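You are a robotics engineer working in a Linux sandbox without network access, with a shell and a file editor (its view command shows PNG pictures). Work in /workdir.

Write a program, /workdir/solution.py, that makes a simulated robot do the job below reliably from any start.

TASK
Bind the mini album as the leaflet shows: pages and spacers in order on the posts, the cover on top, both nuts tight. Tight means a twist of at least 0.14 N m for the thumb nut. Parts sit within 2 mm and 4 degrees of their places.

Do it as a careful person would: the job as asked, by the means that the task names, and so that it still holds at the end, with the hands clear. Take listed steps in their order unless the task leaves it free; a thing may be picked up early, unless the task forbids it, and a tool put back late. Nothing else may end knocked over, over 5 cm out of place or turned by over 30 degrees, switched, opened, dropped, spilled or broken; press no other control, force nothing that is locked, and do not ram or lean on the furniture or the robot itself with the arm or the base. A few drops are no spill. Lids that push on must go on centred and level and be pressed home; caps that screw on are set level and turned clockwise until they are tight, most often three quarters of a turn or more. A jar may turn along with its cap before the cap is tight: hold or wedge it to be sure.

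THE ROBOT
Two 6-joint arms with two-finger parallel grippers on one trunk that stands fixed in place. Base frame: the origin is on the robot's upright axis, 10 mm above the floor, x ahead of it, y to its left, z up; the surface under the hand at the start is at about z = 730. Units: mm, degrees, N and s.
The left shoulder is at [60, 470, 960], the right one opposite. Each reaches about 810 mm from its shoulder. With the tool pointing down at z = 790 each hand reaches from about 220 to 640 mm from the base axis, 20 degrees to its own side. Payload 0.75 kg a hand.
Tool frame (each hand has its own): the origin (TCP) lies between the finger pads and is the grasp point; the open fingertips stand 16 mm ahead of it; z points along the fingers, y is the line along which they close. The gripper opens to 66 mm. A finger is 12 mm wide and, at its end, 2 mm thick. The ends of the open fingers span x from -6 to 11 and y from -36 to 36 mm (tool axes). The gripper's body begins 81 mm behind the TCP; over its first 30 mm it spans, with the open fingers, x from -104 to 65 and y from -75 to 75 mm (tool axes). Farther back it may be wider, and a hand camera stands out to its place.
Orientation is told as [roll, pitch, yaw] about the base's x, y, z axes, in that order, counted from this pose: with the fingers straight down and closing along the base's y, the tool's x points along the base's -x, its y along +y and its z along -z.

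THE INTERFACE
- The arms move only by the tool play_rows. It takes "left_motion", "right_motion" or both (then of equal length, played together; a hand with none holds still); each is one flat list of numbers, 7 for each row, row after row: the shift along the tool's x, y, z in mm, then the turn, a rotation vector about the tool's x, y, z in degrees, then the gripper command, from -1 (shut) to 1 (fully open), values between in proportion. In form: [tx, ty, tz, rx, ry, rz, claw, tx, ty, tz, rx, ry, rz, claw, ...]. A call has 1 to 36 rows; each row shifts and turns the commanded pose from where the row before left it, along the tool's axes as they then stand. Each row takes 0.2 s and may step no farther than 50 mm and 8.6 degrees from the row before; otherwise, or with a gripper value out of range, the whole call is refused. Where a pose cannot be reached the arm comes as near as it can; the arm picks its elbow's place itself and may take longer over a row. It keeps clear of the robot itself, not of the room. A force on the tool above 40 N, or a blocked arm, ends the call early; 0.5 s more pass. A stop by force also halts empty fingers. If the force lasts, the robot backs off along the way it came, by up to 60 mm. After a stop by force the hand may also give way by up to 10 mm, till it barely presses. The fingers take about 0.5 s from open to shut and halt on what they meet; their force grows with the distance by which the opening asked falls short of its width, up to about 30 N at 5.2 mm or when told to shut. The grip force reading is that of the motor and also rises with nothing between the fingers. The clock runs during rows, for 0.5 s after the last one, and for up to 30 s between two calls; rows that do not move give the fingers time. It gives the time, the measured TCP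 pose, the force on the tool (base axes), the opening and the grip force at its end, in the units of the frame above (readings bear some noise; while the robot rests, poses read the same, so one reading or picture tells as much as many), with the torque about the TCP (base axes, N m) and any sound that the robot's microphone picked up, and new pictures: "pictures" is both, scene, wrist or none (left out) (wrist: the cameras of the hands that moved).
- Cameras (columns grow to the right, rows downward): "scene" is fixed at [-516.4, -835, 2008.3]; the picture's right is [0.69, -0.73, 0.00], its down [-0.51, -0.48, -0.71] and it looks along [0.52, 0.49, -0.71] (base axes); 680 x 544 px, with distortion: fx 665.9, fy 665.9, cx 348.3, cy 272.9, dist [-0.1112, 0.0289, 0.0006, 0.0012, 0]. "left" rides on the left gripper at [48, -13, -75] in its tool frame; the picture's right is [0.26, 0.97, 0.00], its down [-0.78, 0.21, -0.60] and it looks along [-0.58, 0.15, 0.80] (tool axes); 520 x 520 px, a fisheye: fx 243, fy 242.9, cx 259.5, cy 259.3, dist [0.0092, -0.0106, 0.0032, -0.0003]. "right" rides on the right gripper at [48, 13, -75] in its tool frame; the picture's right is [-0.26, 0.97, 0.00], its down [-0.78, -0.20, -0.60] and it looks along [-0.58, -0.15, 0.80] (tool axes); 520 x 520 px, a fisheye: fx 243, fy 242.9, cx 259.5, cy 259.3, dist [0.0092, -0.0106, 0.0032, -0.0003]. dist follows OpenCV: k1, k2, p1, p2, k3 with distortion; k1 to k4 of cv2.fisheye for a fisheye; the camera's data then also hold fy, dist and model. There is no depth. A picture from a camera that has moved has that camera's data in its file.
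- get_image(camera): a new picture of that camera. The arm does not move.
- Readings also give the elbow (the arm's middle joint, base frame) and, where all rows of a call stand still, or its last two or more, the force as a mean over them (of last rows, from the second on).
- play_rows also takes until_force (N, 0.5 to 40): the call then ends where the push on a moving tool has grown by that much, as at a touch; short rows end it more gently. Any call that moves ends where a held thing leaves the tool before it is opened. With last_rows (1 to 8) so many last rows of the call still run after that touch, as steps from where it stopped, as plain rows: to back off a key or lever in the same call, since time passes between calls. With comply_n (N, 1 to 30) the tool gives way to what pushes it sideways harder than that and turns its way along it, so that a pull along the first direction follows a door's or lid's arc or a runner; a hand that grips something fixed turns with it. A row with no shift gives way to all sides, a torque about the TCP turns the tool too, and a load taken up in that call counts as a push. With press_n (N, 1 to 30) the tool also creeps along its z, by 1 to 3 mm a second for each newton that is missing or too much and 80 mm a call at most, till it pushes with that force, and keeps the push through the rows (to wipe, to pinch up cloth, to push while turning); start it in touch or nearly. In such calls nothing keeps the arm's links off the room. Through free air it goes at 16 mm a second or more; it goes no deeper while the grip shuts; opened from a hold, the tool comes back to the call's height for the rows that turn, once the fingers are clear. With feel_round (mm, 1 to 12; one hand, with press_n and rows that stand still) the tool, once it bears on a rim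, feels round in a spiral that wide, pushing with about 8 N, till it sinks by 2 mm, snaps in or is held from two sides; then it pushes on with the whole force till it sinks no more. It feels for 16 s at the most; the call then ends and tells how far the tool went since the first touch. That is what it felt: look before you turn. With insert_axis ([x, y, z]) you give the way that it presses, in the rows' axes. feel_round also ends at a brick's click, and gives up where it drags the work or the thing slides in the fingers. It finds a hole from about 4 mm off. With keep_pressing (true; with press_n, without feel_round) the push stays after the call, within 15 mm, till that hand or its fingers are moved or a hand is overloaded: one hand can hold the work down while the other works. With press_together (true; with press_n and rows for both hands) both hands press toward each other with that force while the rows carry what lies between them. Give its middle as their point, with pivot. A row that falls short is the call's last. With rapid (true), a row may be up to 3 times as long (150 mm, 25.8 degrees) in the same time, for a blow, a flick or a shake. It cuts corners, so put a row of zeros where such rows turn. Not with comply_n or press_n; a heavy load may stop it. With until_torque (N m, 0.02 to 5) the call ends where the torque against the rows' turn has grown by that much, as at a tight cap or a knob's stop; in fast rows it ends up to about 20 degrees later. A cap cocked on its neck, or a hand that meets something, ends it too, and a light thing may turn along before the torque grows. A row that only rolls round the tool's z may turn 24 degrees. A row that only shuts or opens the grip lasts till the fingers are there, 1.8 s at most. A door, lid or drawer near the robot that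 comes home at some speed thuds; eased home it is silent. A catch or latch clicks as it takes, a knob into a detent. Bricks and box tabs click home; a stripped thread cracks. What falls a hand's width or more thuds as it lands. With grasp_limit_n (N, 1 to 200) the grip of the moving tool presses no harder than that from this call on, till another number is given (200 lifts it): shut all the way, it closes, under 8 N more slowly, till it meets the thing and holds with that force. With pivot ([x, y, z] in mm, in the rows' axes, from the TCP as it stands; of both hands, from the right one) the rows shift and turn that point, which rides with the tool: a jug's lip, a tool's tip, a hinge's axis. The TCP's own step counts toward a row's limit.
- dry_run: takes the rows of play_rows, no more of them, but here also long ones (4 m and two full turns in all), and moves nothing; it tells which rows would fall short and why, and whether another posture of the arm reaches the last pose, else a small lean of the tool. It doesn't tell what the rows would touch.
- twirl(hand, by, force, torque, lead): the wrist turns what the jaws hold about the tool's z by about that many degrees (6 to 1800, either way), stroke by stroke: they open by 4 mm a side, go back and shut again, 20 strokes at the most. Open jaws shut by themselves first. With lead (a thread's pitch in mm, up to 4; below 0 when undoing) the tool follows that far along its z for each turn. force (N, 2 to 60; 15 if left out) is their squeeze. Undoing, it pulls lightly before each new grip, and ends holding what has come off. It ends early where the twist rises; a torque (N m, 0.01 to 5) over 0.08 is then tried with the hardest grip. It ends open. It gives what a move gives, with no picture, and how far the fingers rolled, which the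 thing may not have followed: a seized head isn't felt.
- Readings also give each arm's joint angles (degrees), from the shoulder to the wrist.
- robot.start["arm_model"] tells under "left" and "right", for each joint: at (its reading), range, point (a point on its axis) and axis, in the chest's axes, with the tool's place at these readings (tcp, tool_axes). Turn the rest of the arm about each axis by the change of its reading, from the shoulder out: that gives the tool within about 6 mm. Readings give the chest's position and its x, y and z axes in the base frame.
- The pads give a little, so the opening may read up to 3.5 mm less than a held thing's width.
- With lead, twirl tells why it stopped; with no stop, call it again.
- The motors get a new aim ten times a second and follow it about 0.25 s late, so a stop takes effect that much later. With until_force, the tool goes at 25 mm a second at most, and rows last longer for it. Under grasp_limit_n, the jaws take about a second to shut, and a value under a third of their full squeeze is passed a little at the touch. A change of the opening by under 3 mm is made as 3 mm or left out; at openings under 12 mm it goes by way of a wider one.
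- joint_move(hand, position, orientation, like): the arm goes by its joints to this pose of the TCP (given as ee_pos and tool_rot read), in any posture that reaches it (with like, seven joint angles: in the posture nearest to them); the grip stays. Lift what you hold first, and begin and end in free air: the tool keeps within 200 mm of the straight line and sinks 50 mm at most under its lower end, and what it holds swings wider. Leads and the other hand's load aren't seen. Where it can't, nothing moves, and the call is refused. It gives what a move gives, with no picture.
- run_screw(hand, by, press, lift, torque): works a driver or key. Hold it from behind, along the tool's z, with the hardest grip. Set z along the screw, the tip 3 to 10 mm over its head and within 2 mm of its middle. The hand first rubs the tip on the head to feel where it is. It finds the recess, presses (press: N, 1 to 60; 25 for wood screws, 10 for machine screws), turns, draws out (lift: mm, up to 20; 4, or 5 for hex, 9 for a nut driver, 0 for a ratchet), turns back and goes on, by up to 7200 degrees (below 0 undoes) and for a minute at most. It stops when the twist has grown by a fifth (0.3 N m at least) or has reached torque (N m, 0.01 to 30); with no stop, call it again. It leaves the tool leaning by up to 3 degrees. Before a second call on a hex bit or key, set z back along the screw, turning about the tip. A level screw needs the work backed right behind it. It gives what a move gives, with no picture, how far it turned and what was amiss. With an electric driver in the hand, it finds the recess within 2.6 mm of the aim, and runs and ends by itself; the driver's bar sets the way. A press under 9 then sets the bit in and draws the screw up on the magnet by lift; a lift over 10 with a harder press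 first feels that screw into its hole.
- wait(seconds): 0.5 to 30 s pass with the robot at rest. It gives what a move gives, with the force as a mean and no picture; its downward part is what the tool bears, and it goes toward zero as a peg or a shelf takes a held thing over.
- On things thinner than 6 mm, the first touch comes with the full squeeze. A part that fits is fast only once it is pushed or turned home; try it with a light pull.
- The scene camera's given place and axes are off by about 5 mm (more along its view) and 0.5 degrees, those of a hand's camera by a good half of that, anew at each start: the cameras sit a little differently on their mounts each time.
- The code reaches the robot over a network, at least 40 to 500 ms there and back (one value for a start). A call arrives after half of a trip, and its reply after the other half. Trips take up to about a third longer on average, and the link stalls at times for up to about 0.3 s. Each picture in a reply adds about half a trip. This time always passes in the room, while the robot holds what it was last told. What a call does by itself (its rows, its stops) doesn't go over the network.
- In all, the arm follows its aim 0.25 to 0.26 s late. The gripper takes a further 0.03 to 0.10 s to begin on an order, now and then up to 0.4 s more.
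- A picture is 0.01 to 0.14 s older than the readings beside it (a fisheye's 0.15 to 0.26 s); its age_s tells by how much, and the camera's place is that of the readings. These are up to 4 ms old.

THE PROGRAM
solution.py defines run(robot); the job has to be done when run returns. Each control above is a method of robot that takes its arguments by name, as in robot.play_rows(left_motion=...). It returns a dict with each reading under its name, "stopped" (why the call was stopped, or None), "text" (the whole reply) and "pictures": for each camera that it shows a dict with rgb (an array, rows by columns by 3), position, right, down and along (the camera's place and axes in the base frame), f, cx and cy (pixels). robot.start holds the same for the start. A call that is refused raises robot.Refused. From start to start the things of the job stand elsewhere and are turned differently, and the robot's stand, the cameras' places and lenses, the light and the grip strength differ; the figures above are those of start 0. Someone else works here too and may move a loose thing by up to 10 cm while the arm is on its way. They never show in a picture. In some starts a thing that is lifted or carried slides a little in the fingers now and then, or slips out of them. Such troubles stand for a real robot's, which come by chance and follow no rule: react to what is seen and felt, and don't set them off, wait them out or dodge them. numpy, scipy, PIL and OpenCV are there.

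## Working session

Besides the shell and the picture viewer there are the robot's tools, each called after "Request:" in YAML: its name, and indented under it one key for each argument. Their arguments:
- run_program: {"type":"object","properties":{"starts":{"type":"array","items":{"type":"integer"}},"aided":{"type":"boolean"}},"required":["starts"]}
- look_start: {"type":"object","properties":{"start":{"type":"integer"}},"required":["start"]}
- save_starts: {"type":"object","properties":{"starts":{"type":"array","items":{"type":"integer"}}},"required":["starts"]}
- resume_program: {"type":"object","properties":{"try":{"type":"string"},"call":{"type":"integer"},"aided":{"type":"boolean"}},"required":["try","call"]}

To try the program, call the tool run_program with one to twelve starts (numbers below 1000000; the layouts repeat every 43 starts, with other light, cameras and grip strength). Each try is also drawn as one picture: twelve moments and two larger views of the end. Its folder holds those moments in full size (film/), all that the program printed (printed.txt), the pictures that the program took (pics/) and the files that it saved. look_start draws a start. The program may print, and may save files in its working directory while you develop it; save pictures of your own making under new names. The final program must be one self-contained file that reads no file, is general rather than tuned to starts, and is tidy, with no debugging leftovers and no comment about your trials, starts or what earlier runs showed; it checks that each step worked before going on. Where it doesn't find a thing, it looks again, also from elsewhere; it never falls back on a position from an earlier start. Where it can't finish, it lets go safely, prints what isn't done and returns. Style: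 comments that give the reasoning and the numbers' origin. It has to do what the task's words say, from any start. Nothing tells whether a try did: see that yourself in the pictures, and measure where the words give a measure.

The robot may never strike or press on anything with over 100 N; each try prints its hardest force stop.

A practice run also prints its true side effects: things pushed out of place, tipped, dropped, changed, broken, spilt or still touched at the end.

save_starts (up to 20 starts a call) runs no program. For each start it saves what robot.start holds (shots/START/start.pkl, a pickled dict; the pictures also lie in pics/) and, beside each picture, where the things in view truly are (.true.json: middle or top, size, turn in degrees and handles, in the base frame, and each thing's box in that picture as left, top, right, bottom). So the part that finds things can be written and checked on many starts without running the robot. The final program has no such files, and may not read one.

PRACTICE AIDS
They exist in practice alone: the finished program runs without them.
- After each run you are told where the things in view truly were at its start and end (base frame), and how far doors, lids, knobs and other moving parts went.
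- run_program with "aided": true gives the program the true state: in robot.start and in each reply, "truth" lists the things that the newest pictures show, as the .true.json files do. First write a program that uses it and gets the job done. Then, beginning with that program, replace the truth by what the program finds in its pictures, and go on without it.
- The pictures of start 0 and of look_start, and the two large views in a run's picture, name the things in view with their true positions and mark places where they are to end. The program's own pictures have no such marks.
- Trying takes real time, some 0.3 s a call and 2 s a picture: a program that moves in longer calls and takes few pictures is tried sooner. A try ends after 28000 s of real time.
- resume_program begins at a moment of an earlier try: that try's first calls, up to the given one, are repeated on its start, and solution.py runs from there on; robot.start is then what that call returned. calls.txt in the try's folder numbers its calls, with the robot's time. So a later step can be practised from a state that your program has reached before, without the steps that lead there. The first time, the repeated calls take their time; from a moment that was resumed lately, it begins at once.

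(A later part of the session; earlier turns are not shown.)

```bash
cd /workdir && cat src/h_bind.py
```

```text
# ---------------------------------------------------------------- binding

# A nut drops 4.7 mm onto its post, then takes six turns of 0.75 mm down to the cover.
STACK_TOP, NUT_ENTRY, PITCH = 21.5, 4.7, 0.75
# The twist reading holds up to 0.04 N m of the wrist's own friction, and 0.14 N m are asked for.
TWIST = 0.26
HOLD = 9.0                         # N on the album; that twist pushes its far end aside with 2 N


class Binder(Handler):
    """The steps of the job."""

    def survey(self):
        views = [self.calibrate(arm) for arm in self.arms]
        for part in self.parts[::-1]:
            self.search(part, views if part.pose[0, 3] < 0 else views[::-1])
        self.search_nuts(views)

    def lay_back_cover(self):
        """Bring the back cover to where both hands can work upright over it, moving nuts out of the way."""
        back, margin = self.back, (20, 24)

        def cost(places):
            stretch = np.max([arm.stretch(places) for arm in self.arms], 0)
            return np.maximum(stretch, 0.8 * EASY_STRETCH + 0.2 * stretch) + np.maximum(-118 - places[..., 1], 0)

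        def best(without):
            places = self.free_places(back.half, margin, without)
            return places[cost(places).argmin()] if len(places) else np.array([0, 1e3, 0])

        for _ in range(6):
            site, ideal = best([back]), best([back] + self.nuts)
            note('site', site, cost(site), ideal, cost(ideal), cost(back.pose[:3, 3]), to_six(back.pose))
            for good in self.sites + [site]:
                if norm(back.pose[:3, 3] - good) < 12 and tilt_of(back.pose) < 1.5 and abs(yaw_of(back.pose)) < 8:
                    back.pose, self.sites = levelled(back.pose, good[2]), [good]
                    return
            if cost(site) > max(cost(ideal) + 5, EASY_STRETCH + 10):
                self.make_room(back, ideal)
                continue
            plan = self.plan(back, edge_grasps(back), lambda *_: [(0, pose(*site))])
            if plan:
                self.carry(back, plan)
            else:
                self.relay(back)
        raise Trouble("the back cover does not lie well")

    def return_album(self):
        """Slide the album back if it has been moved.  Its layers are loose, so it is hardly lifted."""
        back, site = self.back, pose(*self.sites[0])
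        if apart(back.pose, site) < 25 and tilt_of(back.pose) < 1.5 and abs(yaw_of(back.pose)) < 20:
            return
        grasps = edge_grasps(next((part for part in self.layers if part.tab == 0), back))
        for grasp in grasps:
            grasp.give += THICK * min(len(self.layers) - 1, 3)
        plan = self.plan(back, grasps, lambda *_: [(0, site)], without=self.seats)
        if not plan:
            return
        arm, grasp, _ = plan
        arm.other.park()
        arm.grip(66, 0)
        arm.travel(raised(back.pose @ grasp.tip, 45), picture=True)
        if not self.locate_album(self.look(arm), anywhere=True):
            raise Trouble("the album is not where it was")
        tip = raised(grasp.at(back.pose, self.relief(self.seats)), 1)
        arm.move(raised(tip, 28), step=8)
        arm.settle(raised(tip, 28), 1.0, above=4)
        arm.move(tip, step=5)
        self.close(arm, back, grasp.width)
        end = site @ inv(back.pose) @ arm.tip
        arm.move(*[raised(m, PAD_TOP + 3 - m[2, 3]) for m in (arm.tip, end)], end, step=8, free=False)
        self.release(arm)
        back.pose = site
        self.set_album(site)
        self.search_album()

    def work_down(self, arm, depth):
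        """Sink the hand by `depth`, dithering wherever it sticks.  Returns whether it got there.

        The arm gives 0.5 N for each mm that it is held back.  At some 8 N a page is levered out of
        the fingers, so the aim never runs more than 7 mm ahead.
        """
        aim = arm.tip[2, 3]
        goal, sizes = aim - depth, [0.7, 0.9, 1.2, 1.5]
        while arm.tip[2, 3] > goal:
            lower = max(arm.tip[2, 3] - 7, min(goal - 1.5, aim - 2))
            if lower < aim - 1.5:
                arm.sink(aim - lower)
                aim = lower
            elif sizes:
                arm.dither(sizes.pop(0))
            else:
                return False
            note('   down', len(sizes), aim - goal, arm.tip[2, 3] - goal)
        return True

    def thread(self, arm, seat, holes, aside, entry):
        """Get the held thing's holes onto the posts, by more than `entry` mm.

        A layer hides the posts when over them, so they are measured from `aside`.  The holes catch
        from 1 mm off, which is about the arm's scatter; dithering under a light push does the rest.
        """
        def tip(height):
            return self.back.pose @ levelled(seat, POST_TOP + height) @ inv(arm.in_hand)

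        def heights():
            return apply(inv(self.back.pose) @ arm.tip @ arm.in_hand, holes)[:, 2] - POST_TOP

        taken, taken_at = arm.in_hand, arm.taken_at
        for _ in range(5):
            for height in (24, 50):
                arm.travel(arm.drawn_in(pose(*self.back.pose[:3, :3] @ aside) @ tip(height)), picture=True)
                if self.locate_album(self.look(arm)):
                    break
            else:
                raise Trouble("the album is not where it was")
            arm.taken_at = taken_at
            arm.move(tip(22), tip(13), step=20, picture=True)
            self.look(arm)
            if arm.held in self.nuts and abs(arm.in_hand - taken)[0, 3] > 1.5:        # then it may be askew, too
                raise Trouble("the nut slid in the fingers")
            arm.move(tip(3), step=5)
            arm.settle(tip(2), 1.5, 2, apply(arm.in_hand, holes), above=4)
            note('  hover', to_six(inv(tip(0) @ arm.in_hand) @ arm.tip @ arm.in_hand))
            self.work_down(arm, heights().mean() + 3.7)
            self.look(arm)
            note(' peck', heights(), to_six(inv(tip(0) @ arm.in_hand) @ arm.held.pose))
            if heights().max() < -entry:
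                self.set_album(pose(*(arm.held.pose - self.back.pose @ seat)[:3, 3]) @ self.back.pose)
                return
            if arm.held in self.nuts:          # if it has caught after all and lifts the album, it goes back here
                arm.taken_at = arm.tip
            arm.move(raised(arm.tip, 10 - heights().min()), step=6)
        arm.taken_at = taken_at
        raise Trouble(f"the {arm.held.name} did not go onto its place")

    def seat_for(self, part):
        return pose(0, HOLE_Y - part.hole_y, THICK * self.parts.index(part))

    def on_posts(self, part):
        holes = apply(inv(self.back.pose) @ part.pose, part.holes)
        return norm((holes - self.back.holes)[:, :2], axis=1).max() < 8 and holes[:, 2].max() < POST_TOP - 1

    def add_layer(self, part):
        """Put a layer on the posts and see that it lies flat on the one before.

        Where their thread ends the posts have a ledge, 1.5 mm above the front cover's seat, on
        which a layer may hang.  A picture gives its height to about 0.5 mm.
        """
        seat = self.seat_for(part)
        if not self.on_posts(part):
            self.bring_layer(part, seat)
        for allowed in (0.9, 1.0, 1.1, 1.3, 2.2):
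            miss = inv(self.back.pose @ seat) @ part.pose
            note('LAYER', part.name, to_six(miss))
            if not self.on_posts(part) or miss[2, 3] < -2:
                break
            self.set_album(part.pose @ inv(seat))
            if apply(miss, part.holes)[:, 2].max() < allowed and miss[2, 3] < allowed + 0.5:
                self.seats[part] = seat
                self.set_album(self.back.pose)
                return
            self.press_layer(part, seat)
        raise Trouble(f"the {part.name} does not sit on the posts")

    def bring_layer(self, part, seat):
        for _ in range(5):
            ways = (0,) if part.hole_y else (0, 180)            # a spacer fits both ways round
            goals = [(0, self.back.pose @ levelled(seat, POST_TOP + 8) @ rot_z(way)) for way in ways]
            lies_well = tilt_of(part.pose) < 4 and not self.covers_album(part)
            plan = lies_well and self.plan(part, edge_grasps(part), lambda *_: goals)
            if plan:
                break
            self.relay(part)
        else:
            raise Trouble(f"the {part.name} is out of reach")
        arm, grasp, goal = plan
        self.pick(arm, part, grasp)
        if goal is not goals[0][1]:
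            arm.in_hand = arm.in_hand @ rot_z(180)
        self.thread(arm, seat, part.holes, (-30 * arm.side, 20 + part.width, 0), 2.0)
        lowest = np.vstack([apply(part.pose, part.bodies[0]), apply(arm.tip, hand_points(arm.gap))])[:, 2].min()
        self.work_down(arm, lowest - (self.back.pose @ seat)[2, 3] - 1.5)
        self.set_album(arm.tip @ arm.in_hand @ inv(seat))
        note('  low', to_six(inv(self.back.pose @ seat) @ arm.tip @ arm.in_hand))
        self.release(arm, 7 if part.width < 20 else 10)         # beside a spacer, a photo is in the way
        self.measure_layer(arm, part, seat)

    def measure_layer(self, arm, part, seat):
        """Find how a layer lies that has just been let go."""
        part.pose, view = self.back.pose @ seat, self.look(arm)
        fit = Fit(view, view.mat @ part.pose, part.shape, (3, 3, 3, 3, 3, 3))
        if fit.share > 0.75:
            part.pose = inv(view.mat) @ fit.seen
        else:
            self.search(part, [view])

    def press_layer(self, part, seat):
        """Push a layer that hangs on the posts down, with the shut fingertips between its holes."""
        spot = apply(part.pose, (0, part.hole_y, THICK))
        arm = min(self.arms, key=lambda a: a.stretch(spot))
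        tip = pose(*spot) @ rot_z(yaw_of(self.back.pose) + 90 - 90 * arm.side) @ pose(-PAD_X)
        arm.other.park()
        arm.grip(0, 0)
        arm.travel(raised(tip, 25), picture=True)
        self.look(arm)
        arm.move(raised(tip, 3), step=6)
        self.work_down(arm, arm.tip[2, 3] - (self.back.pose @ seat)[2, 3] - THICK - 0.8)
        arm.move(raised(arm.tip, 20), step=10)
        self.release(arm, 60)
        self.measure_layer(arm, part, seat)

    # ---- the nuts

    def nut_on(self, arm):
        """The nut on the post at this arm's end, if there is one."""
        return next((nut for nut in self.nuts_on if self.seats[nut][0, 3] * arm.side < 0), None)

    def fetch_nut(self, arm):
        """Get a nut upright into this hand; leave the other hand the one that is nearer to it."""
        loose = [nut for nut in self.nuts if nut not in self.seats]
        if not loose:
            raise Trouble("a nut was not found")
        nut = min(loose, key=lambda n: arm.stretch(n.middle) - arm.other.stretch(n.middle))
        for _ in range(7):
            self.examine(nut)
            for hole in self.back.holes:
                if apart(nut.pose, self.back.pose @ pose(*hole)) < 4:
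                    self.seats[nut] = raised(pose(*hole), POST_TOP - NUT_ENTRY)
                    raise Trouble("a nut taken for loose is on a post")
            plan = tilt_of(nut.pose) < 1 and self.plan(nut, turning_grasps(), lambda *_: [(0, nut.pose)], [arm])
            if plan:
                self.pick(arm, nut, plan[1])
                return nut
            self.shift(nut, self.handy_places(arm, [nut]))
        raise Trouble("a nut could not be stood upright within reach")

    def add_nut(self, arm):
        """Put a nut on the post at this arm's end and screw it tight while the other hand holds the album."""
        other, nut = arm.other, self.nut_on(arm)
        if not nut:
            nut = self.fetch_nut(arm)
            seat = (pose(-HOLE_X * arm.side, HOLE_Y, POST_TOP - NUT_ENTRY)
                    @ rot_z(90 - 90 * arm.side + yaw_of(arm.in_hand)))
            self.thread(arm, seat, [(0, 0, 0)], (0, 0, 0), 3.3)
            self.seats[nut], arm.held = seat, None
            arm.sink(-4)                                       # takes the push off
        else:
            arm.other.park()
            arm.grip(NUT_WIDTH + 16, 0)
            arm.travel(pose(*nut.middle + UP * 30) @ rot_z(arm.bearing(nut.middle)))
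        self.steady(other, nut)
        self.screw(arm, nut)
        self.release(arm)
        other.move(raised(other.tip, 35), step=12)
        other.park()

    def steady(self, arm, nut):
        """Press on the album's end, leaning out of the circle that the other hand sweeps."""
        spot, relief = self.back.pose @ pose(-66 * arm.side, -7, STACK_TOP), self.relief()

        def cost(tip):
            clearance = norm((apply(tip, hand_points(0)) - nut.middle)[hand_points(0)[:, 2] > 90, :2], axis=1).min()
            return self.effort(arm, raised(tip, 2), relief) + 3 * max(0, 135 - clearance) + tilt_of(tip) / 2

        tip = min((spot @ rot_z(90 - (90 - turn) * arm.side) @ rot_y(-lean) @ pose(7.8)
                   for turn in range(-45, 31, 5) for lean in (42, 45, 48, 51)), key=cost)
        note('steady', cost(tip), to_six(tip))
        arm.grip(0, 0)
        arm.travel(pose(*-60 * unit(tip[:2, 0]), 70) @ tip, raised(tip, 25), picture=True)
        self.look(arm)
        arm.move(raised(tip, 3), step=8)
        arm.sink(arm.tip[2, 3] - tip[2, 3] + 1)
        arm.press(HOLD / 2)
        arm.press(HOLD)
        note('  pressed', to_six(inv(tip) @ arm.tip), arm.reply[arm.hand + '_ft_force'])
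        if arm.tip[2, 3] < tip[2, 3] - 5:
            raise Trouble("the album was not under the hand that should hold it")

    def regrasp(self, arm, nut, rolled, offset=1.0, height=4.0):
        """Open, turn the hand back to `rolled`, centre it on the nut by a picture, and shut."""
        arm.grip(NUT_WIDTH + 15, 0)
        arm.roll(rolled - arm.rolled, wait=2, picture=True)
        for _ in range(3):
            self.set_album(self.back.pose)
            view = self.look(arm)
            leeway, post = 9 if self.locate_album(view) else 15, nut.middle      # beside the post it is 12 mm off
            if not self.locate(view, nut) or norm(nut.middle - post) > leeway:
                raise Trouble("the nut is not on its post")
            self.set_album(pose(*nut.middle - post) @ self.back.pose)
            holder = apply(inv(self.back.pose) @ arm.other.tip, (-7.8, 0, 0))
            note('  holder', holder, yaw_of(self.back.pose))
            if (abs(holder[:2]) > self.back.half - 1).any():
                raise Trouble("the album slid from under the hand that holds it")
            tip = pose(*nut.pose[:3, 3]) @ rot_z(yaw_of(arm.tip)) @ pose(offset, 0, height)
            high, floor = arm.tip[2, 3] - tip[2, 3], self.back.pose[2, 3] + STACK_TOP + 1
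            if high > 19:
                arm.move(raised(tip, 15), step=8, picture=True)
                continue
            if arm.tip[2, 3] < floor + 0.7:                     # fingertips on the cover would drag the album round
                arm.move(raised(tip, 6), raised(tip, 1), step=4)
            elif high > 3:
                arm.move(tip, step=4)
            note('  regrasp', to_six(inv(tip) @ arm.tip))
            arm.settle(tip, 1.3, 3, above=3)
            note('         ', to_six(inv(tip) @ arm.tip))
            if apart(arm.tip, tip) < 2 and arm.tip[2, 3] > floor:
                break
        self.close(arm, nut, NUT_WIDTH)

    def screw(self, arm, nut):
        """Run a nut down in strokes of 290 degrees till the twist rises, then tighten it."""
        seat, shakes = self.seats[nut], [1.0, 1.3, 1.6]
        for _ in range(16):
            if arm.claw > -1:
                self.regrasp(arm, nut, -145)
            self.stroke(arm, nut, 145, until_torque=0.1)
            if arm.reply["stopped"] or arm.twist > 0.12:
                arm.other.press(HOLD)                          # a stop takes the other hand's push off
                if seat[2, 3] > STACK_TOP + 0.6 and shakes:    # too early: shake the cover off the post's ledge
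                    self.regrasp(arm, nut, 30)
                    self.stroke(arm, nut, -145)
                    arm.other.dither(shakes.pop(0))
                    continue
                if self.tighten(arm, nut):
                    seat[2, 3], nut.tight = STACK_TOP, True
                    return
            arm.grip(NUT_WIDTH + 15, 0)
        raise Trouble("a nut does not get tight")

    def stroke(self, arm, nut, to, **options):
        """Turn the hand with the nut, and reckon how far down that takes it."""
        seat, start = self.seats[nut], arm.rolled
        arm.roll(to - start, **options)
        seat[2, 3] = max(STACK_TOP, seat[2, 3] - PITCH * (arm.rolled - start) / 360)
        note(' stroke', arm.rolled - start, seat[2, 3], arm.twist, arm.gap)

    def tighten(self, arm, nut):
        """Turn a seated nut on in small steps, held in the middle of the pads.  Returns whether it is tight."""
        for wanted in TWIST - np.array([0, 0.01, 0.03, 0.05, 0.07]):    # a weak grip slips before it gives the full twist
            self.regrasp(arm, nut, -60, -PAD_X, 2.8)
            twists = [0, 0]
            while len(twists) < 12 and arm.gap > NUT_WIDTH - 2.8:      # any narrower, it is leaving the pads
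                arm.roll(5)
                twists.append(arm.twist)
                if np.median(twists[-3:]) >= wanted:
                    note('   twist', twists[2:], arm.gap, 'ok')
                    return True
            note('   twist', twists[2:], arm.gap)
            if np.median(twists[-5:]) < 0.08:                  # not seated yet
                break
        return False
```

```bash
cd /workdir && cat src/i_run.py src/z_dev.py
```

```text
# ---------------------------------------------------------------- the whole job

ATTEMPTS = 8                       # troubles in a row, with nothing gained, before giving up


class Job(Binder):
    """The steps in their order, taken up again after a trouble."""

    def undone(self):
        nuts = 2 - sum(nut.tight for nut in self.nuts_on)
        return ([f"the {part.name} is not on the posts" for part in self.parts if part not in self.seats]
                + [f"{nuts} of the 2 nuts not tight"] * (nuts > 0))

    def work(self):
        if len(self.layers) == 1 and not self.on_posts(self.parts[1]):
            self.lay_back_cover()
        for part in self.parts:
            if part not in self.seats:
                if not self.covers_album(part):
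                    self.return_album()
                self.add_layer(part)
                self.setbacks = 0
        for arm in self.arms:
            if not (self.nut_on(arm) and self.nut_on(arm).tight):
                self.return_album()
                self.add_nut(arm)
                self.setbacks = 0
        self.check_album()

    def check_album(self):
        """See the album, and each nut that should be on it."""
        views = [self.search_album()]
        for nut in self.nuts_on:
            place = nut.pose
            if not any(self.locate(view, nut) and apart(nut.pose, place) < 4
                       for view in chain(views, self.close_views(nut.middle, 50, (45, -45)))):
                nut.tight = False
                del self.seats[nut]
                raise Trouble("a nut is not on its post")

    def let_go(self):
        """Free both hands and lift them.  What is still held goes back to where it was taken."""
        for arm in self.arms:
            if arm.held and arm.gap < arm.held_gap - 5:
                lost, arm.held = arm.held, None
                lost.pose = levelled(lost.pose, height_at(self.relief([lost]), lost.pose[:3, 3]))
            if not arm.held:
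                if arm.claw < -0.9 and arm.gap > 2:
                    arm.grip(arm.gap + 12)
                if lift_for(arm.tip) > 1:
                    arm.move(raised(arm.tip, lift_for(arm.tip)), step=15)
        for arm in self.arms:
            if arm.held:
                arm.other.park()
                try:
                    arm.travel(raised(arm.taken_at, 25), step=25)
                    arm.move(raised(arm.taken_at, 2), step=8, free=False)
                finally:
                    self.release(arm)

    def recover(self):
        """Look anew for what the next step needs."""
        self.let_go()
        due = self.parts[len(self.layers):][:1] if self.sites else []
        for part in due:
            self.search(part)
        if not any(self.covers_album(part) for part in due):
            if len(self.layers) == 1:
                self.search(self.back)
            else:
                self.check_album()
        if len(self.nuts) < 2:
            self.search_nuts()


def run(robot):
    job, surveyed, trouble = Job(robot), False, None
    for _ in range(5 * ATTEMPTS):
        try:
            if surveyed:
                job.recover()
            else:
                job.survey()
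            surveyed = True
            job.work()
            trouble = None
            break
        except (Trouble, robot.Refused) as error:
            note('TROUBLE', error, [f.name for f in traceback.extract_tb(error.__traceback__)])
            trouble, job.setbacks = error, job.setbacks + 1
            if job.setbacks == ATTEMPTS:
                break
            print(f"Trying again: {error}.")
    try:
        job.let_go()
        for arm in job.arms:
            arm.park()
    except (Trouble, robot.Refused) as error:
        print(f"The hands could not be drawn back: {error}.")
    if trouble:
        print("Not done:", "; ".join(job.undone() + [str(trouble)]) + ".")
    else:
        print("The album is bound and both nuts are tight.")


# ======== DEV OVERLAY
import pickle, sys, time, traceback
np.set_printoptions(suppress=True, precision=2, linewidth=220)
VIEWS, CALLS, NOTES = [], [], []
def note(*a):
    NOTES.append(f"[c{len(CALLS)} v{len(VIEWS)-1}] " + " ".join(f"{x:.2f}" if isinstance(x, (float, np.floating)) else str(x) for x in a))
class Spy:
    def __init__(s, r): s._r = r; s.start = r.start; s.Refused = r.Refused; s.last = r.start
    def __getattr__(s, n):
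        f = getattr(s._r, n)
        def g(**k):
            r = f(**k); s.last = r
            CALLS.append((n, k, {a: b for a, b in r.items() if a != 'pictures'}))
            odd = [x for x in r if not x.startswith(('left_', 'right_', 'chest', 'left joints', 'right joints')) and x not in ('time', 'stopped', 'text', 'pictures', 'truth', 'taken')]
            if r.get('stopped') or odd: note('   !!', n, r.get('stopped'), {x: r[x] for x in odd})
            return r
        return g
_picture = Arm.picture
def picture(self):
    v = _picture(self); f = sys._getframe(1); st = []
    while f and f.f_code.co_name != 'run': st.append(f.f_code.co_name); f = f.f_back
    v.info = dict(hand=self.hand, call=len(CALLS), stack=st[::-1], q=self.q.copy(), guess=self.tip, truth=getattr(self.robot, 'last', {}).get('truth'))
    v.fits = []
    if len(VIEWS) > 12: VIEWS[-12] = slim(VIEWS[-12])
    VIEWS.append(v); return v
Arm.picture = picture
_fit = Fit.__init__
def fit_init(self, view, seen, shape, *a, **k):
    _fit(self, view, seen, shape, *a, **k)
    if hasattr(view, 'fits') and hasattr(self, 'trace'): view.fits.append(dict(px=self.trace.pixels.astype(np.float32), found=self.found, share=self.share, seen=self.seen, mat=shape is MAT_SHAPE))
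Fit.__init__ = fit_init
def slim(v):
    if isinstance(v, dict): return v
    return dict(v.info, lens=v.lens, gap=v.gap, cam=v.hand, mat=v.mat, fits=v.fits, placed=getattr(v, 'placed', None))
SNAPS = {}
def snap(s):
    things = s.parts + s.nuts
    SNAPS[len(CALLS)] = pickle.dumps(dict(
        arms=[{k: (things.index(v) if k == 'held' and v is not None else v) for k, v in a.__dict__.items() if k not in ('robot', 'reply', 'other')} for a in s.arms],
        things=[{k: v for k, v in t.__dict__.items() if k not in ('shape', 'bodies', 'views')} for t in things],
        seats={things.index(t): v for t, v in s.seats.items()}))
def restore(s, blob):
    d = pickle.loads(blob); s.nuts = [Nut(np.zeros(3)) for _ in d['things'][7:]]; things = s.parts + s.nuts
    for t, x in zip(things, d['things']): t.__dict__.update(x)
    for a, x in zip(s.arms, d['arms']): a.__dict__.update(x); a.held = None if a.held is None else things[a.held]
    s.seats = {things[k]: v for k, v in d['seats'].items()}
    return s
def snapped(name):
    f = getattr(Binder, name, None)
    def g(s, *a, **k):
        snap(s); note('#', name); r = f(s, *a, **k); snap(s); return r
    if f: setattr(Binder, name, g)
for _n in ('lay_back_cover', 'add_layer', 'add_nut', 'screw', 'tighten', 'thread'): snapped(_n)
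_run = run
def run(robot):
    t = time.process_time()
    try: _run(Spy(robot))
    except BaseException: note(traceback.format_exc()); print(traceback.format_exc()[-600:])
    finally:
        note('cpu', time.process_time() - t)
        open('notes.txt', 'w').write('\n'.join(NOTES) + '\n')
        pickle.dump(dict(views=[slim(v) for v in VIEWS], calls=CALLS, snaps=SNAPS), open('log.pkl', 'wb'))
```

```bash
cd /workdir && cat src/f_bench.py
```

```text
# ---------------------------------------------------------------- what lies where

CELL = 2.0
GRID = np.stack(np.meshgrid(np.arange(-520, 520, CELL), np.arange(-400, 420, CELL)), -1)
# The robot's deck begins behind this base x and is this high (with a margin).  The leaflet stands
# beyond this y of the mat and leans back.
DECK_X, DECK_TOP, LEAFLET_Y = 182.0, 836.0, 222.0
# Places (x toward the arm's own side, y, z) from which a hand camera overlooks the mat.
OUTLOOKS = ((200, -20, 170), (110, -90, 130), (180, 70, 140), (340, -50, 140), (40, -40, 170), (330, 80, 140))


def cells(points):
    ij = np.rint((points[..., :2] - GRID[0, 0]) / CELL).astype(np.int32)
    return np.clip(ij, 0, np.array(GRID.shape[1::-1]) - 1)


def height_at(relief, points):
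    ij = cells(np.asarray(points))
    return relief[ij[..., 1], ij[..., 0]]


def widened(image, margin):
    """A map in which all that is high or marked is wider by a margin (or by one in x and one in y)."""
    size = 2 * np.ceil(np.broadcast_to(margin, 2) / CELL).astype(int) + 1
    return cv2.dilate(image, np.ones(size[::-1], np.uint8))


def footprints(bodies, margin):
    marks = np.zeros(GRID.shape[:2], np.uint8)
    for body in bodies:
        cv2.fillConvexPoly(marks, cv2.convexHull(cells(body)), 1)
    return widened(marks, margin) > 0


@lru_cache
def hand_points(gap):
    """Points on the outside of the fingers and of the gripper's body, in the tip frame."""
    finger = [[x, gap / 2 + y, z] for z in (0, 6, 12, 20, 30, 43, 60)
              for x in (-8 - 0.2 * z, -3, 2 + 0.36 * z) for y in (0, 1 + 0.25 * z, 2 + 0.5 * z)]
    finger += [[-33, gap / 2 + y, 60] for y in (4, 28)]         # the knuckle
    body = [[x, y, z] for x, z in ((-65, 93), (-25, 93), (25, 93), (104, 123), (104, 200), (-65, 200))
            for y in ((0, 40, 75) if abs(x) < 30 else (0, 30))]
    half = np.array(finger + body)
    return np.vstack([half, half * [1, -1, 1]])


def headroom(relief, tip, *gaps):
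    """How far the hand could sink from a pose before it meets anything, at any of these openings."""
    points = apply(tip, np.vstack([hand_points(gap) for gap in gaps]))
    return (points[:, 2] - height_at(relief, points)).min()


def resting(relief, part, place):
    """How a part lies that is let go over a place: on the plane over all under it that is lowest in the middle."""
    x, y = np.meshgrid(*[np.arange(1 - half, half, CELL) for half in part.half])
    rows, flat = np.c_[x.ravel(), y.ravel(), np.ones(x.size)], levelled(place, 0)
    a, b, height = linprog(UP, -rows, -height_at(relief, apply(flat, rows)), bounds=(None, None)).x
    return flat @ frame(UP * height, unit(np.array([-a, -b, 1])), (0, 1, 0))


def ways_to_lie(relief, part, place):
    """The poses in which a part may lie at about a place, one of each kind."""
    poses = [resting(relief, part, place @ pose(x, y)) for x, y in ((8, 0), (-8, 0), (0, 9), (0, -9), (0, 0))]
    poses.append(levelled(place, height_at(relief, place[:3, 3])))
    return {tuple(np.rint(m[2] * [20, 10, 0, 0.3])): m for m in poses}.values()


def shuns_deck(arm, tip, gap):
    """Whether the robot will take a pose.  It keeps off its deck by its readings, which may be 20 mm out."""
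    x, _, z = apply(arm.chain(arm.joints_for(tip)), hand_points(gap)).T
    return ((x > DECK_X + 6) | (z > DECK_TOP + 8)).all()


class Bench:
    """The two arms, and all that is known of the things on the mat."""

    def __init__(self, robot):
        self.arms = [Arm(robot, hand) for hand in ("left", "right")]
        self.arms[0].other, self.arms[1].other = self.arms[::-1]
        self.parts, self.nuts = kit_parts(), []
        self.back, self.sites = self.parts[0], []
        self.setbacks = 0                         # troubles in a row with nothing gained
        self.seats = {self.back: np.eye(4)}       # what is bound so far, and its pose on the back cover

    def calibrate(self, arm):
        """Find how the camera sits on the hand and where the mat lies; return that view."""
        arm.other.park()
        mount = None
        for x, y, z in ((380, 150, 960), (330, 220, 1000), (430, 120, 930), (400, 260, 1020)):
            arm.move(pose(x, y * arm.side, z) @ rot_z(-90 * arm.side), picture=True)
            view = arm.picture()
            if mount is None:
                mount = fit_fingers(view, arm.camera)
                if mount is None:
                    continue
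                arm.camera = view.hand = arm.camera @ from_six(mount)
            fit = find_mat(view, arm.camera @ inv(arm.tip))
            if fit.least > 0.55 and fit.count > 120:
                mat = arm.tip @ inv(arm.camera) @ fit.seen
                arm.mat, view.mat = levelled(mat, mat[2, 3]), fit.seen
                arm.learn(inv(fit.seen) @ arm.camera)
                note('mat', arm.hand, fit.share, fit.least, fit.count, to_six(mat))
                return view
        raise Trouble("the mat was not found")

    def look(self, arm):
        """A view from where the hand is.  What it holds is measured anew, then masked."""
        held = arm.held
        if held:
            if arm.gap < arm.held_gap - 5:
                raise Trouble(f"the {held.name} slipped out of the fingers")
            held.pose = arm.tip @ arm.in_hand
        view = arm.look(corners(self.parts + self.nuts))
        if held:
            arm.in_hand = held_nut(view, arm.in_hand) if held in self.nuts else held_part(view, held, arm.in_hand)
            held.pose = arm.tip @ arm.in_hand
            view = view.masked(view.mat @ held.pose, [body * 1.03 for body in held.bodies])
        return view

    def outlooks(self, near):
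        """Views of the mat from one place after another, those beside the point `near` first."""
        places = [(arm, pose(-x * arm.side, y, z)) for x, y, z in OUTLOOKS for arm in self.arms]
        for arm, place in sorted(places, key=lambda p: norm(p[1][:2, 3] + [30 * p[0].side, 0] - near[:2])):
            tips = [place @ rot_z(arm.bearing(place[:3, 3]) - 15 * arm.side) @ rot_y(-lean) for lean in (10, 30)]
            yield from self.view_from(arm, tips)

    def view_from(self, arm, tips):
        """A list with the view from the first of these poses that the hand can take, or an empty one."""
        relief = self.relief()
        for tip in tips:
            room = min(arm.room(tip), arm.room(raised(tip, lift_for(tip))))
            if room > 0 and headroom(relief, tip, 66) > 15 and shuns_deck(arm, tip, 66):
                arm.other.park()
                arm.grip(66, 0)
                arm.travel(tip, picture=True)
                view = self.look(arm)
                return [view] if view.placed else []
        return []

    def close_views(self, point, distance, turns):
        """Views of a point from several sides, by the nearer arm."""
        arm = min(self.arms, key=lambda a: a.stretch(point))
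        for turn in turns:
            yield from self.view_from(arm, [pose(*point) @ rot_z(arm.bearing(point) + share * turn * arm.side)
                                            @ rot_y(-lean) @ pose(0, 0, distance + more + lean / 2)
                                            for more in (0, 20, 40, 70) for share in (1, 0.5)
                                            for lean in (0, 15, 30, 42, -15)])

    # ---- loose things

    def locate(self, view, thing):
        """Whether a thing is seen about where it was; its pose is then refined."""
        if thing in self.nuts:
            found, score = shift_nut(view, view.mat, thing.pose)
            if score > 0.5:
                thing.pose = found
            return score > 0.2
        guess, bar, seen = view.mat @ thing.pose, 0.6, False
        for spread in ((4, 4, 0, 0, 0, 3), (5, 5, 3, 4, 2, 4), (4, 4, 8, 12, 4, 3)):
            fit = fit_part(view, thing, guess, spread)
            note('  locate', thing.name, fit.share, fit.least, fit.count, to_six(inv(guess) @ fit.seen))
            if fit.share > bar and fit.least > 0.5 and fit.count > 25:
                self.set_part(thing, inv(view.mat) @ fit.seen)
                guess, bar, seen = fit.seen, fit.share + 0.05, True
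                if fit.share > 0.82:
                    break
        return seen

    def set_part(self, part, found):
        """Take a pose found for a part.  What it lies flat on tells its height better than a picture."""
        rest = resting(self.relief([part]), part, found)
        part.pose = rest if tilt_of(rest) < 0.1 and abs(apply(found - rest, part.holes)).max() < 1.5 else found

    def find(self, view, part):
        """Whether a loose part is seen anywhere in a view."""
        if self.locate(view, part):
            return True
        others = [other for other in self.parts if other is not part]
        fit = find_part(view, part, others, partial(ways_to_lie, self.relief([part]), part))
        note('  find', part.name, fit.share, fit.least, fit.count, to_six(inv(view.mat) @ fit.seen))
        if fit.share > 0.7 and fit.least > 0.55 and fit.count > 35:
            self.set_part(part, inv(view.mat) @ fit.seen)
            return True
        return False

    def search(self, part, views=()):
        """Look for a part in the views at hand, then from over its last place, then from elsewhere."""
        point = part.pose[:3, 3]
        for view in chain(views, self.close_views(point, 100, [-20]), self.outlooks(point)):
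            if self.find(view, part):
                return
        raise Trouble(f"the {part.name} was not found")

    def search_nuts(self, views=(), near=(0, 100)):
        """Find the loose nuts anew.  Glare can hide one in a view, so the views' scores add up."""
        self.nuts, scores, sure = self.nuts_on, {}, []
        covered = self.parts[-1] in self.seats                  # then a nut may have been dropped on the album
        hidden = corners(self.nuts) + (self.tabs if covered else corners(self.parts))
        ground, wooden = self.relief(self.nuts + self.parts * (not covered)), self.risers + corners(self.parts)
        for view in chain(views, self.outlooks(np.array(near))):
            for middle, score in nut_spots(view.masked(view.mat, hidden), ground, wooden):
                nut = next((nut for nut in scores if norm((nut.middle - middle)[:2]) < 16), None) or Nut(middle)
                if score > scores.get(nut, 0):
                    nut.set(middle, UP)
                scores[nut] = scores.get(nut, 0) + score - 0.2
            sure = [nut for nut in sorted(scores, key=scores.get, reverse=True) if scores[nut] > 0.45]
            if len(self.nuts + sure) >= 2:
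                break
        self.nuts += sure
        note('  nuts', [(nut.middle, round(scores.get(nut, 0), 2)) for nut in self.nuts])

    def examine(self, nut):
        """Find how a loose nut lies: it may be tilted, on its side or upside down."""
        views = list(self.close_views(nut.middle, 50, (45, -60, -10)))
        middle, axis, score = fit_nut(views, nut.middle) if len(views) > 1 else (None, None, 0)
        note('  examine', len(views), middle, axis, score)
        if score < 0.55 or any(norm((other.middle - middle)[:2]) < 14 for other in self.nuts if other is not nut):
            self.search_nuts(views, nut.middle)
            raise Trouble("a nut is not where it was")
        if abs(axis[2]) > 0.97:                         # the fit is good to some 8 degrees
            axis = UP * np.sign(axis[2])
            around = height_at(self.relief([nut]), middle + box((-3, -3, 0), (3, 3, 0))) + NUT_TOP / 2
            middle[2] = around[abs(around - middle[2]).argmin()]
        nut.set(middle, axis)

    # ---- the album

    @property
    def layers(self):
        """The back cover and what is on its posts."""
        return [part for part in self.parts if part in self.seats]

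    @property
    def nuts_on(self):
        return [nut for nut in self.nuts if nut in self.seats]

    @property
    def tabs(self):
        return [apply(part.pose, part.bodies[1]) for part in self.parts if part.tab is not None]

    def covers_album(self, part):
        return (footprints(corners([part]), 0) & footprints(corners(self.layers), 0)).any()

    def set_album(self, back):
        """Shift and turn the album to where a pose of its back cover has it, seen from above."""
        back = levelled(back, 0) @ inv(levelled(self.back.pose, 0)) @ self.back.pose
        for thing, seat in self.seats.items():
            thing.pose = back @ seat

    def locate_album(self, view, anywhere=False):
        """Whether the album is seen.  Its top layer has play, so the posts have the last word."""
        top = self.layers[-1]
        seat, guess = self.seats[top], view.mat @ top.pose
        hidden = [apply(inv(seat) @ self.seats[nut], nut.bodies[0]) for nut in self.nuts_on]
        if top is not self.back:                                # the posts fill its holes
            hidden += [hole + box((-4.5, -4.5, THICK), (4.5, 4.5, THICK)) for hole in top.holes]
        for spread in [(4, 4, 0, 0, 0, 3), (7, 7, 1.5, 1.5, 1, 6)] + [None] * anywhere:
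            if not spread:
                loose = [part for part in self.parts if part not in self.seats]
                guess = find_part(view, top, loose, lambda place: [levelled(place, top.pose[2, 3])]).seen
            fit = fit_part(view.masked(guess, hidden), top, guess, spread or (2, 2, 1, 1, 1, 1))
            if fit.share > 0.6 and fit.least > 0.4 and fit.count > 20:
                break
        else:
            note('  album not seen', fit.share, fit.least, fit.count)
            return False
        seen = fit.seen @ inv(seat)
        if not self.nuts_on:
            seen = Fit(view, seen, post_outlines(inv(seen)[:3, 3], seat[2, 3] + THICK),
                       (0.3, 0.3, 0.01, 0.01, 0.01, 0.25), np.array([0, HOLE_Y, 0]), (2.5, 2, 1.5)).seen
        note('  album', fit.share, fit.least, to_six(inv(view.mat @ self.back.pose) @ seen))
        found = inv(view.mat) @ seen

        def rise(back):
            return abs(apply(found - back, self.back.bodies[0])[:, 2]).max()

        if anywhere:
            self.back.pose = min(ways_to_lie(self.relief(self.parts + self.nuts), self.back, found), key=rise)
        elif rise(self.back.pose) > 4:
            return False
        self.set_album(found)
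        return True

    def search_album(self):
        """Look for the album and return the view that shows it."""
        point = self.layers[-1].pose[:3, 3]
        for view in chain(self.close_views(point, 70, (-30, 10)), self.outlooks(point)):
            if self.locate_album(view, anywhere=True):
                return view
        raise Trouble("the album was not found")

    # ---- free room

    @property
    def risers(self):
        """The blocks on which the kit's layers lie, two in each slot."""
        return [apply(part.slot, box((x - 4.5, -reach, -PAD_TOP), (x + 4.5, reach, 0)))
                for part in self.parts[1:] for reach in [min(part.half[1], 22) + 0.5] for x in (-35, 35)]

    def relief(self, without=()):
        """A map of the heights of all that stands on and round the mat."""
        relief = np.full(GRID.shape[:2], -MAT_THICK, np.float32)
        bodies = [box((*-MAT_HALF, 0), (*MAT_HALF, 0)),
                  box((*PAD_MIDDLE - PAD_HALF, 0), (*PAD_MIDDLE + PAD_HALF, PAD_TOP))]
        bodies += self.risers + corners(thing for thing in self.parts + self.nuts if thing not in without)
        for body in sorted(bodies, key=lambda b: b[:, 2].max()):
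            cv2.fillConvexPoly(relief, cv2.convexHull(cells(body)), float(body[:, 2].max()))
        beyond = GRID[..., 1] - LEAFLET_Y
        relief[beyond > 0] = 40 + 2.5 * beyond[beyond > 0]
        base = np.mean([inv(arm.from_base(np.eye(4))) for arm in self.arms], 0)
        relief[GRID @ base[0, :2] + base[0, 3] < DECK_X] = DECK_TOP - base[2, 3]
        return relief

    def free_places(self, half, margin, without):
        """Level places for a thing of this half size, with a margin for the fingers."""
        relief, ground = self.relief(without), self.relief(self.parts + self.nuts)
        ground[footprints(self.risers, 2)] = -1
        free = (widened(relief, np.add(half, margin)) < ground + 1) & (ground >= 0)
        free &= -widened(-ground, np.add(half, 8)) > ground - 1
        free &= widened(relief, 80) < 60                         # the hand's body needs room beside the deck
        return np.dstack([GRID, ground])[::2, ::2][free[::2, ::2]]
```

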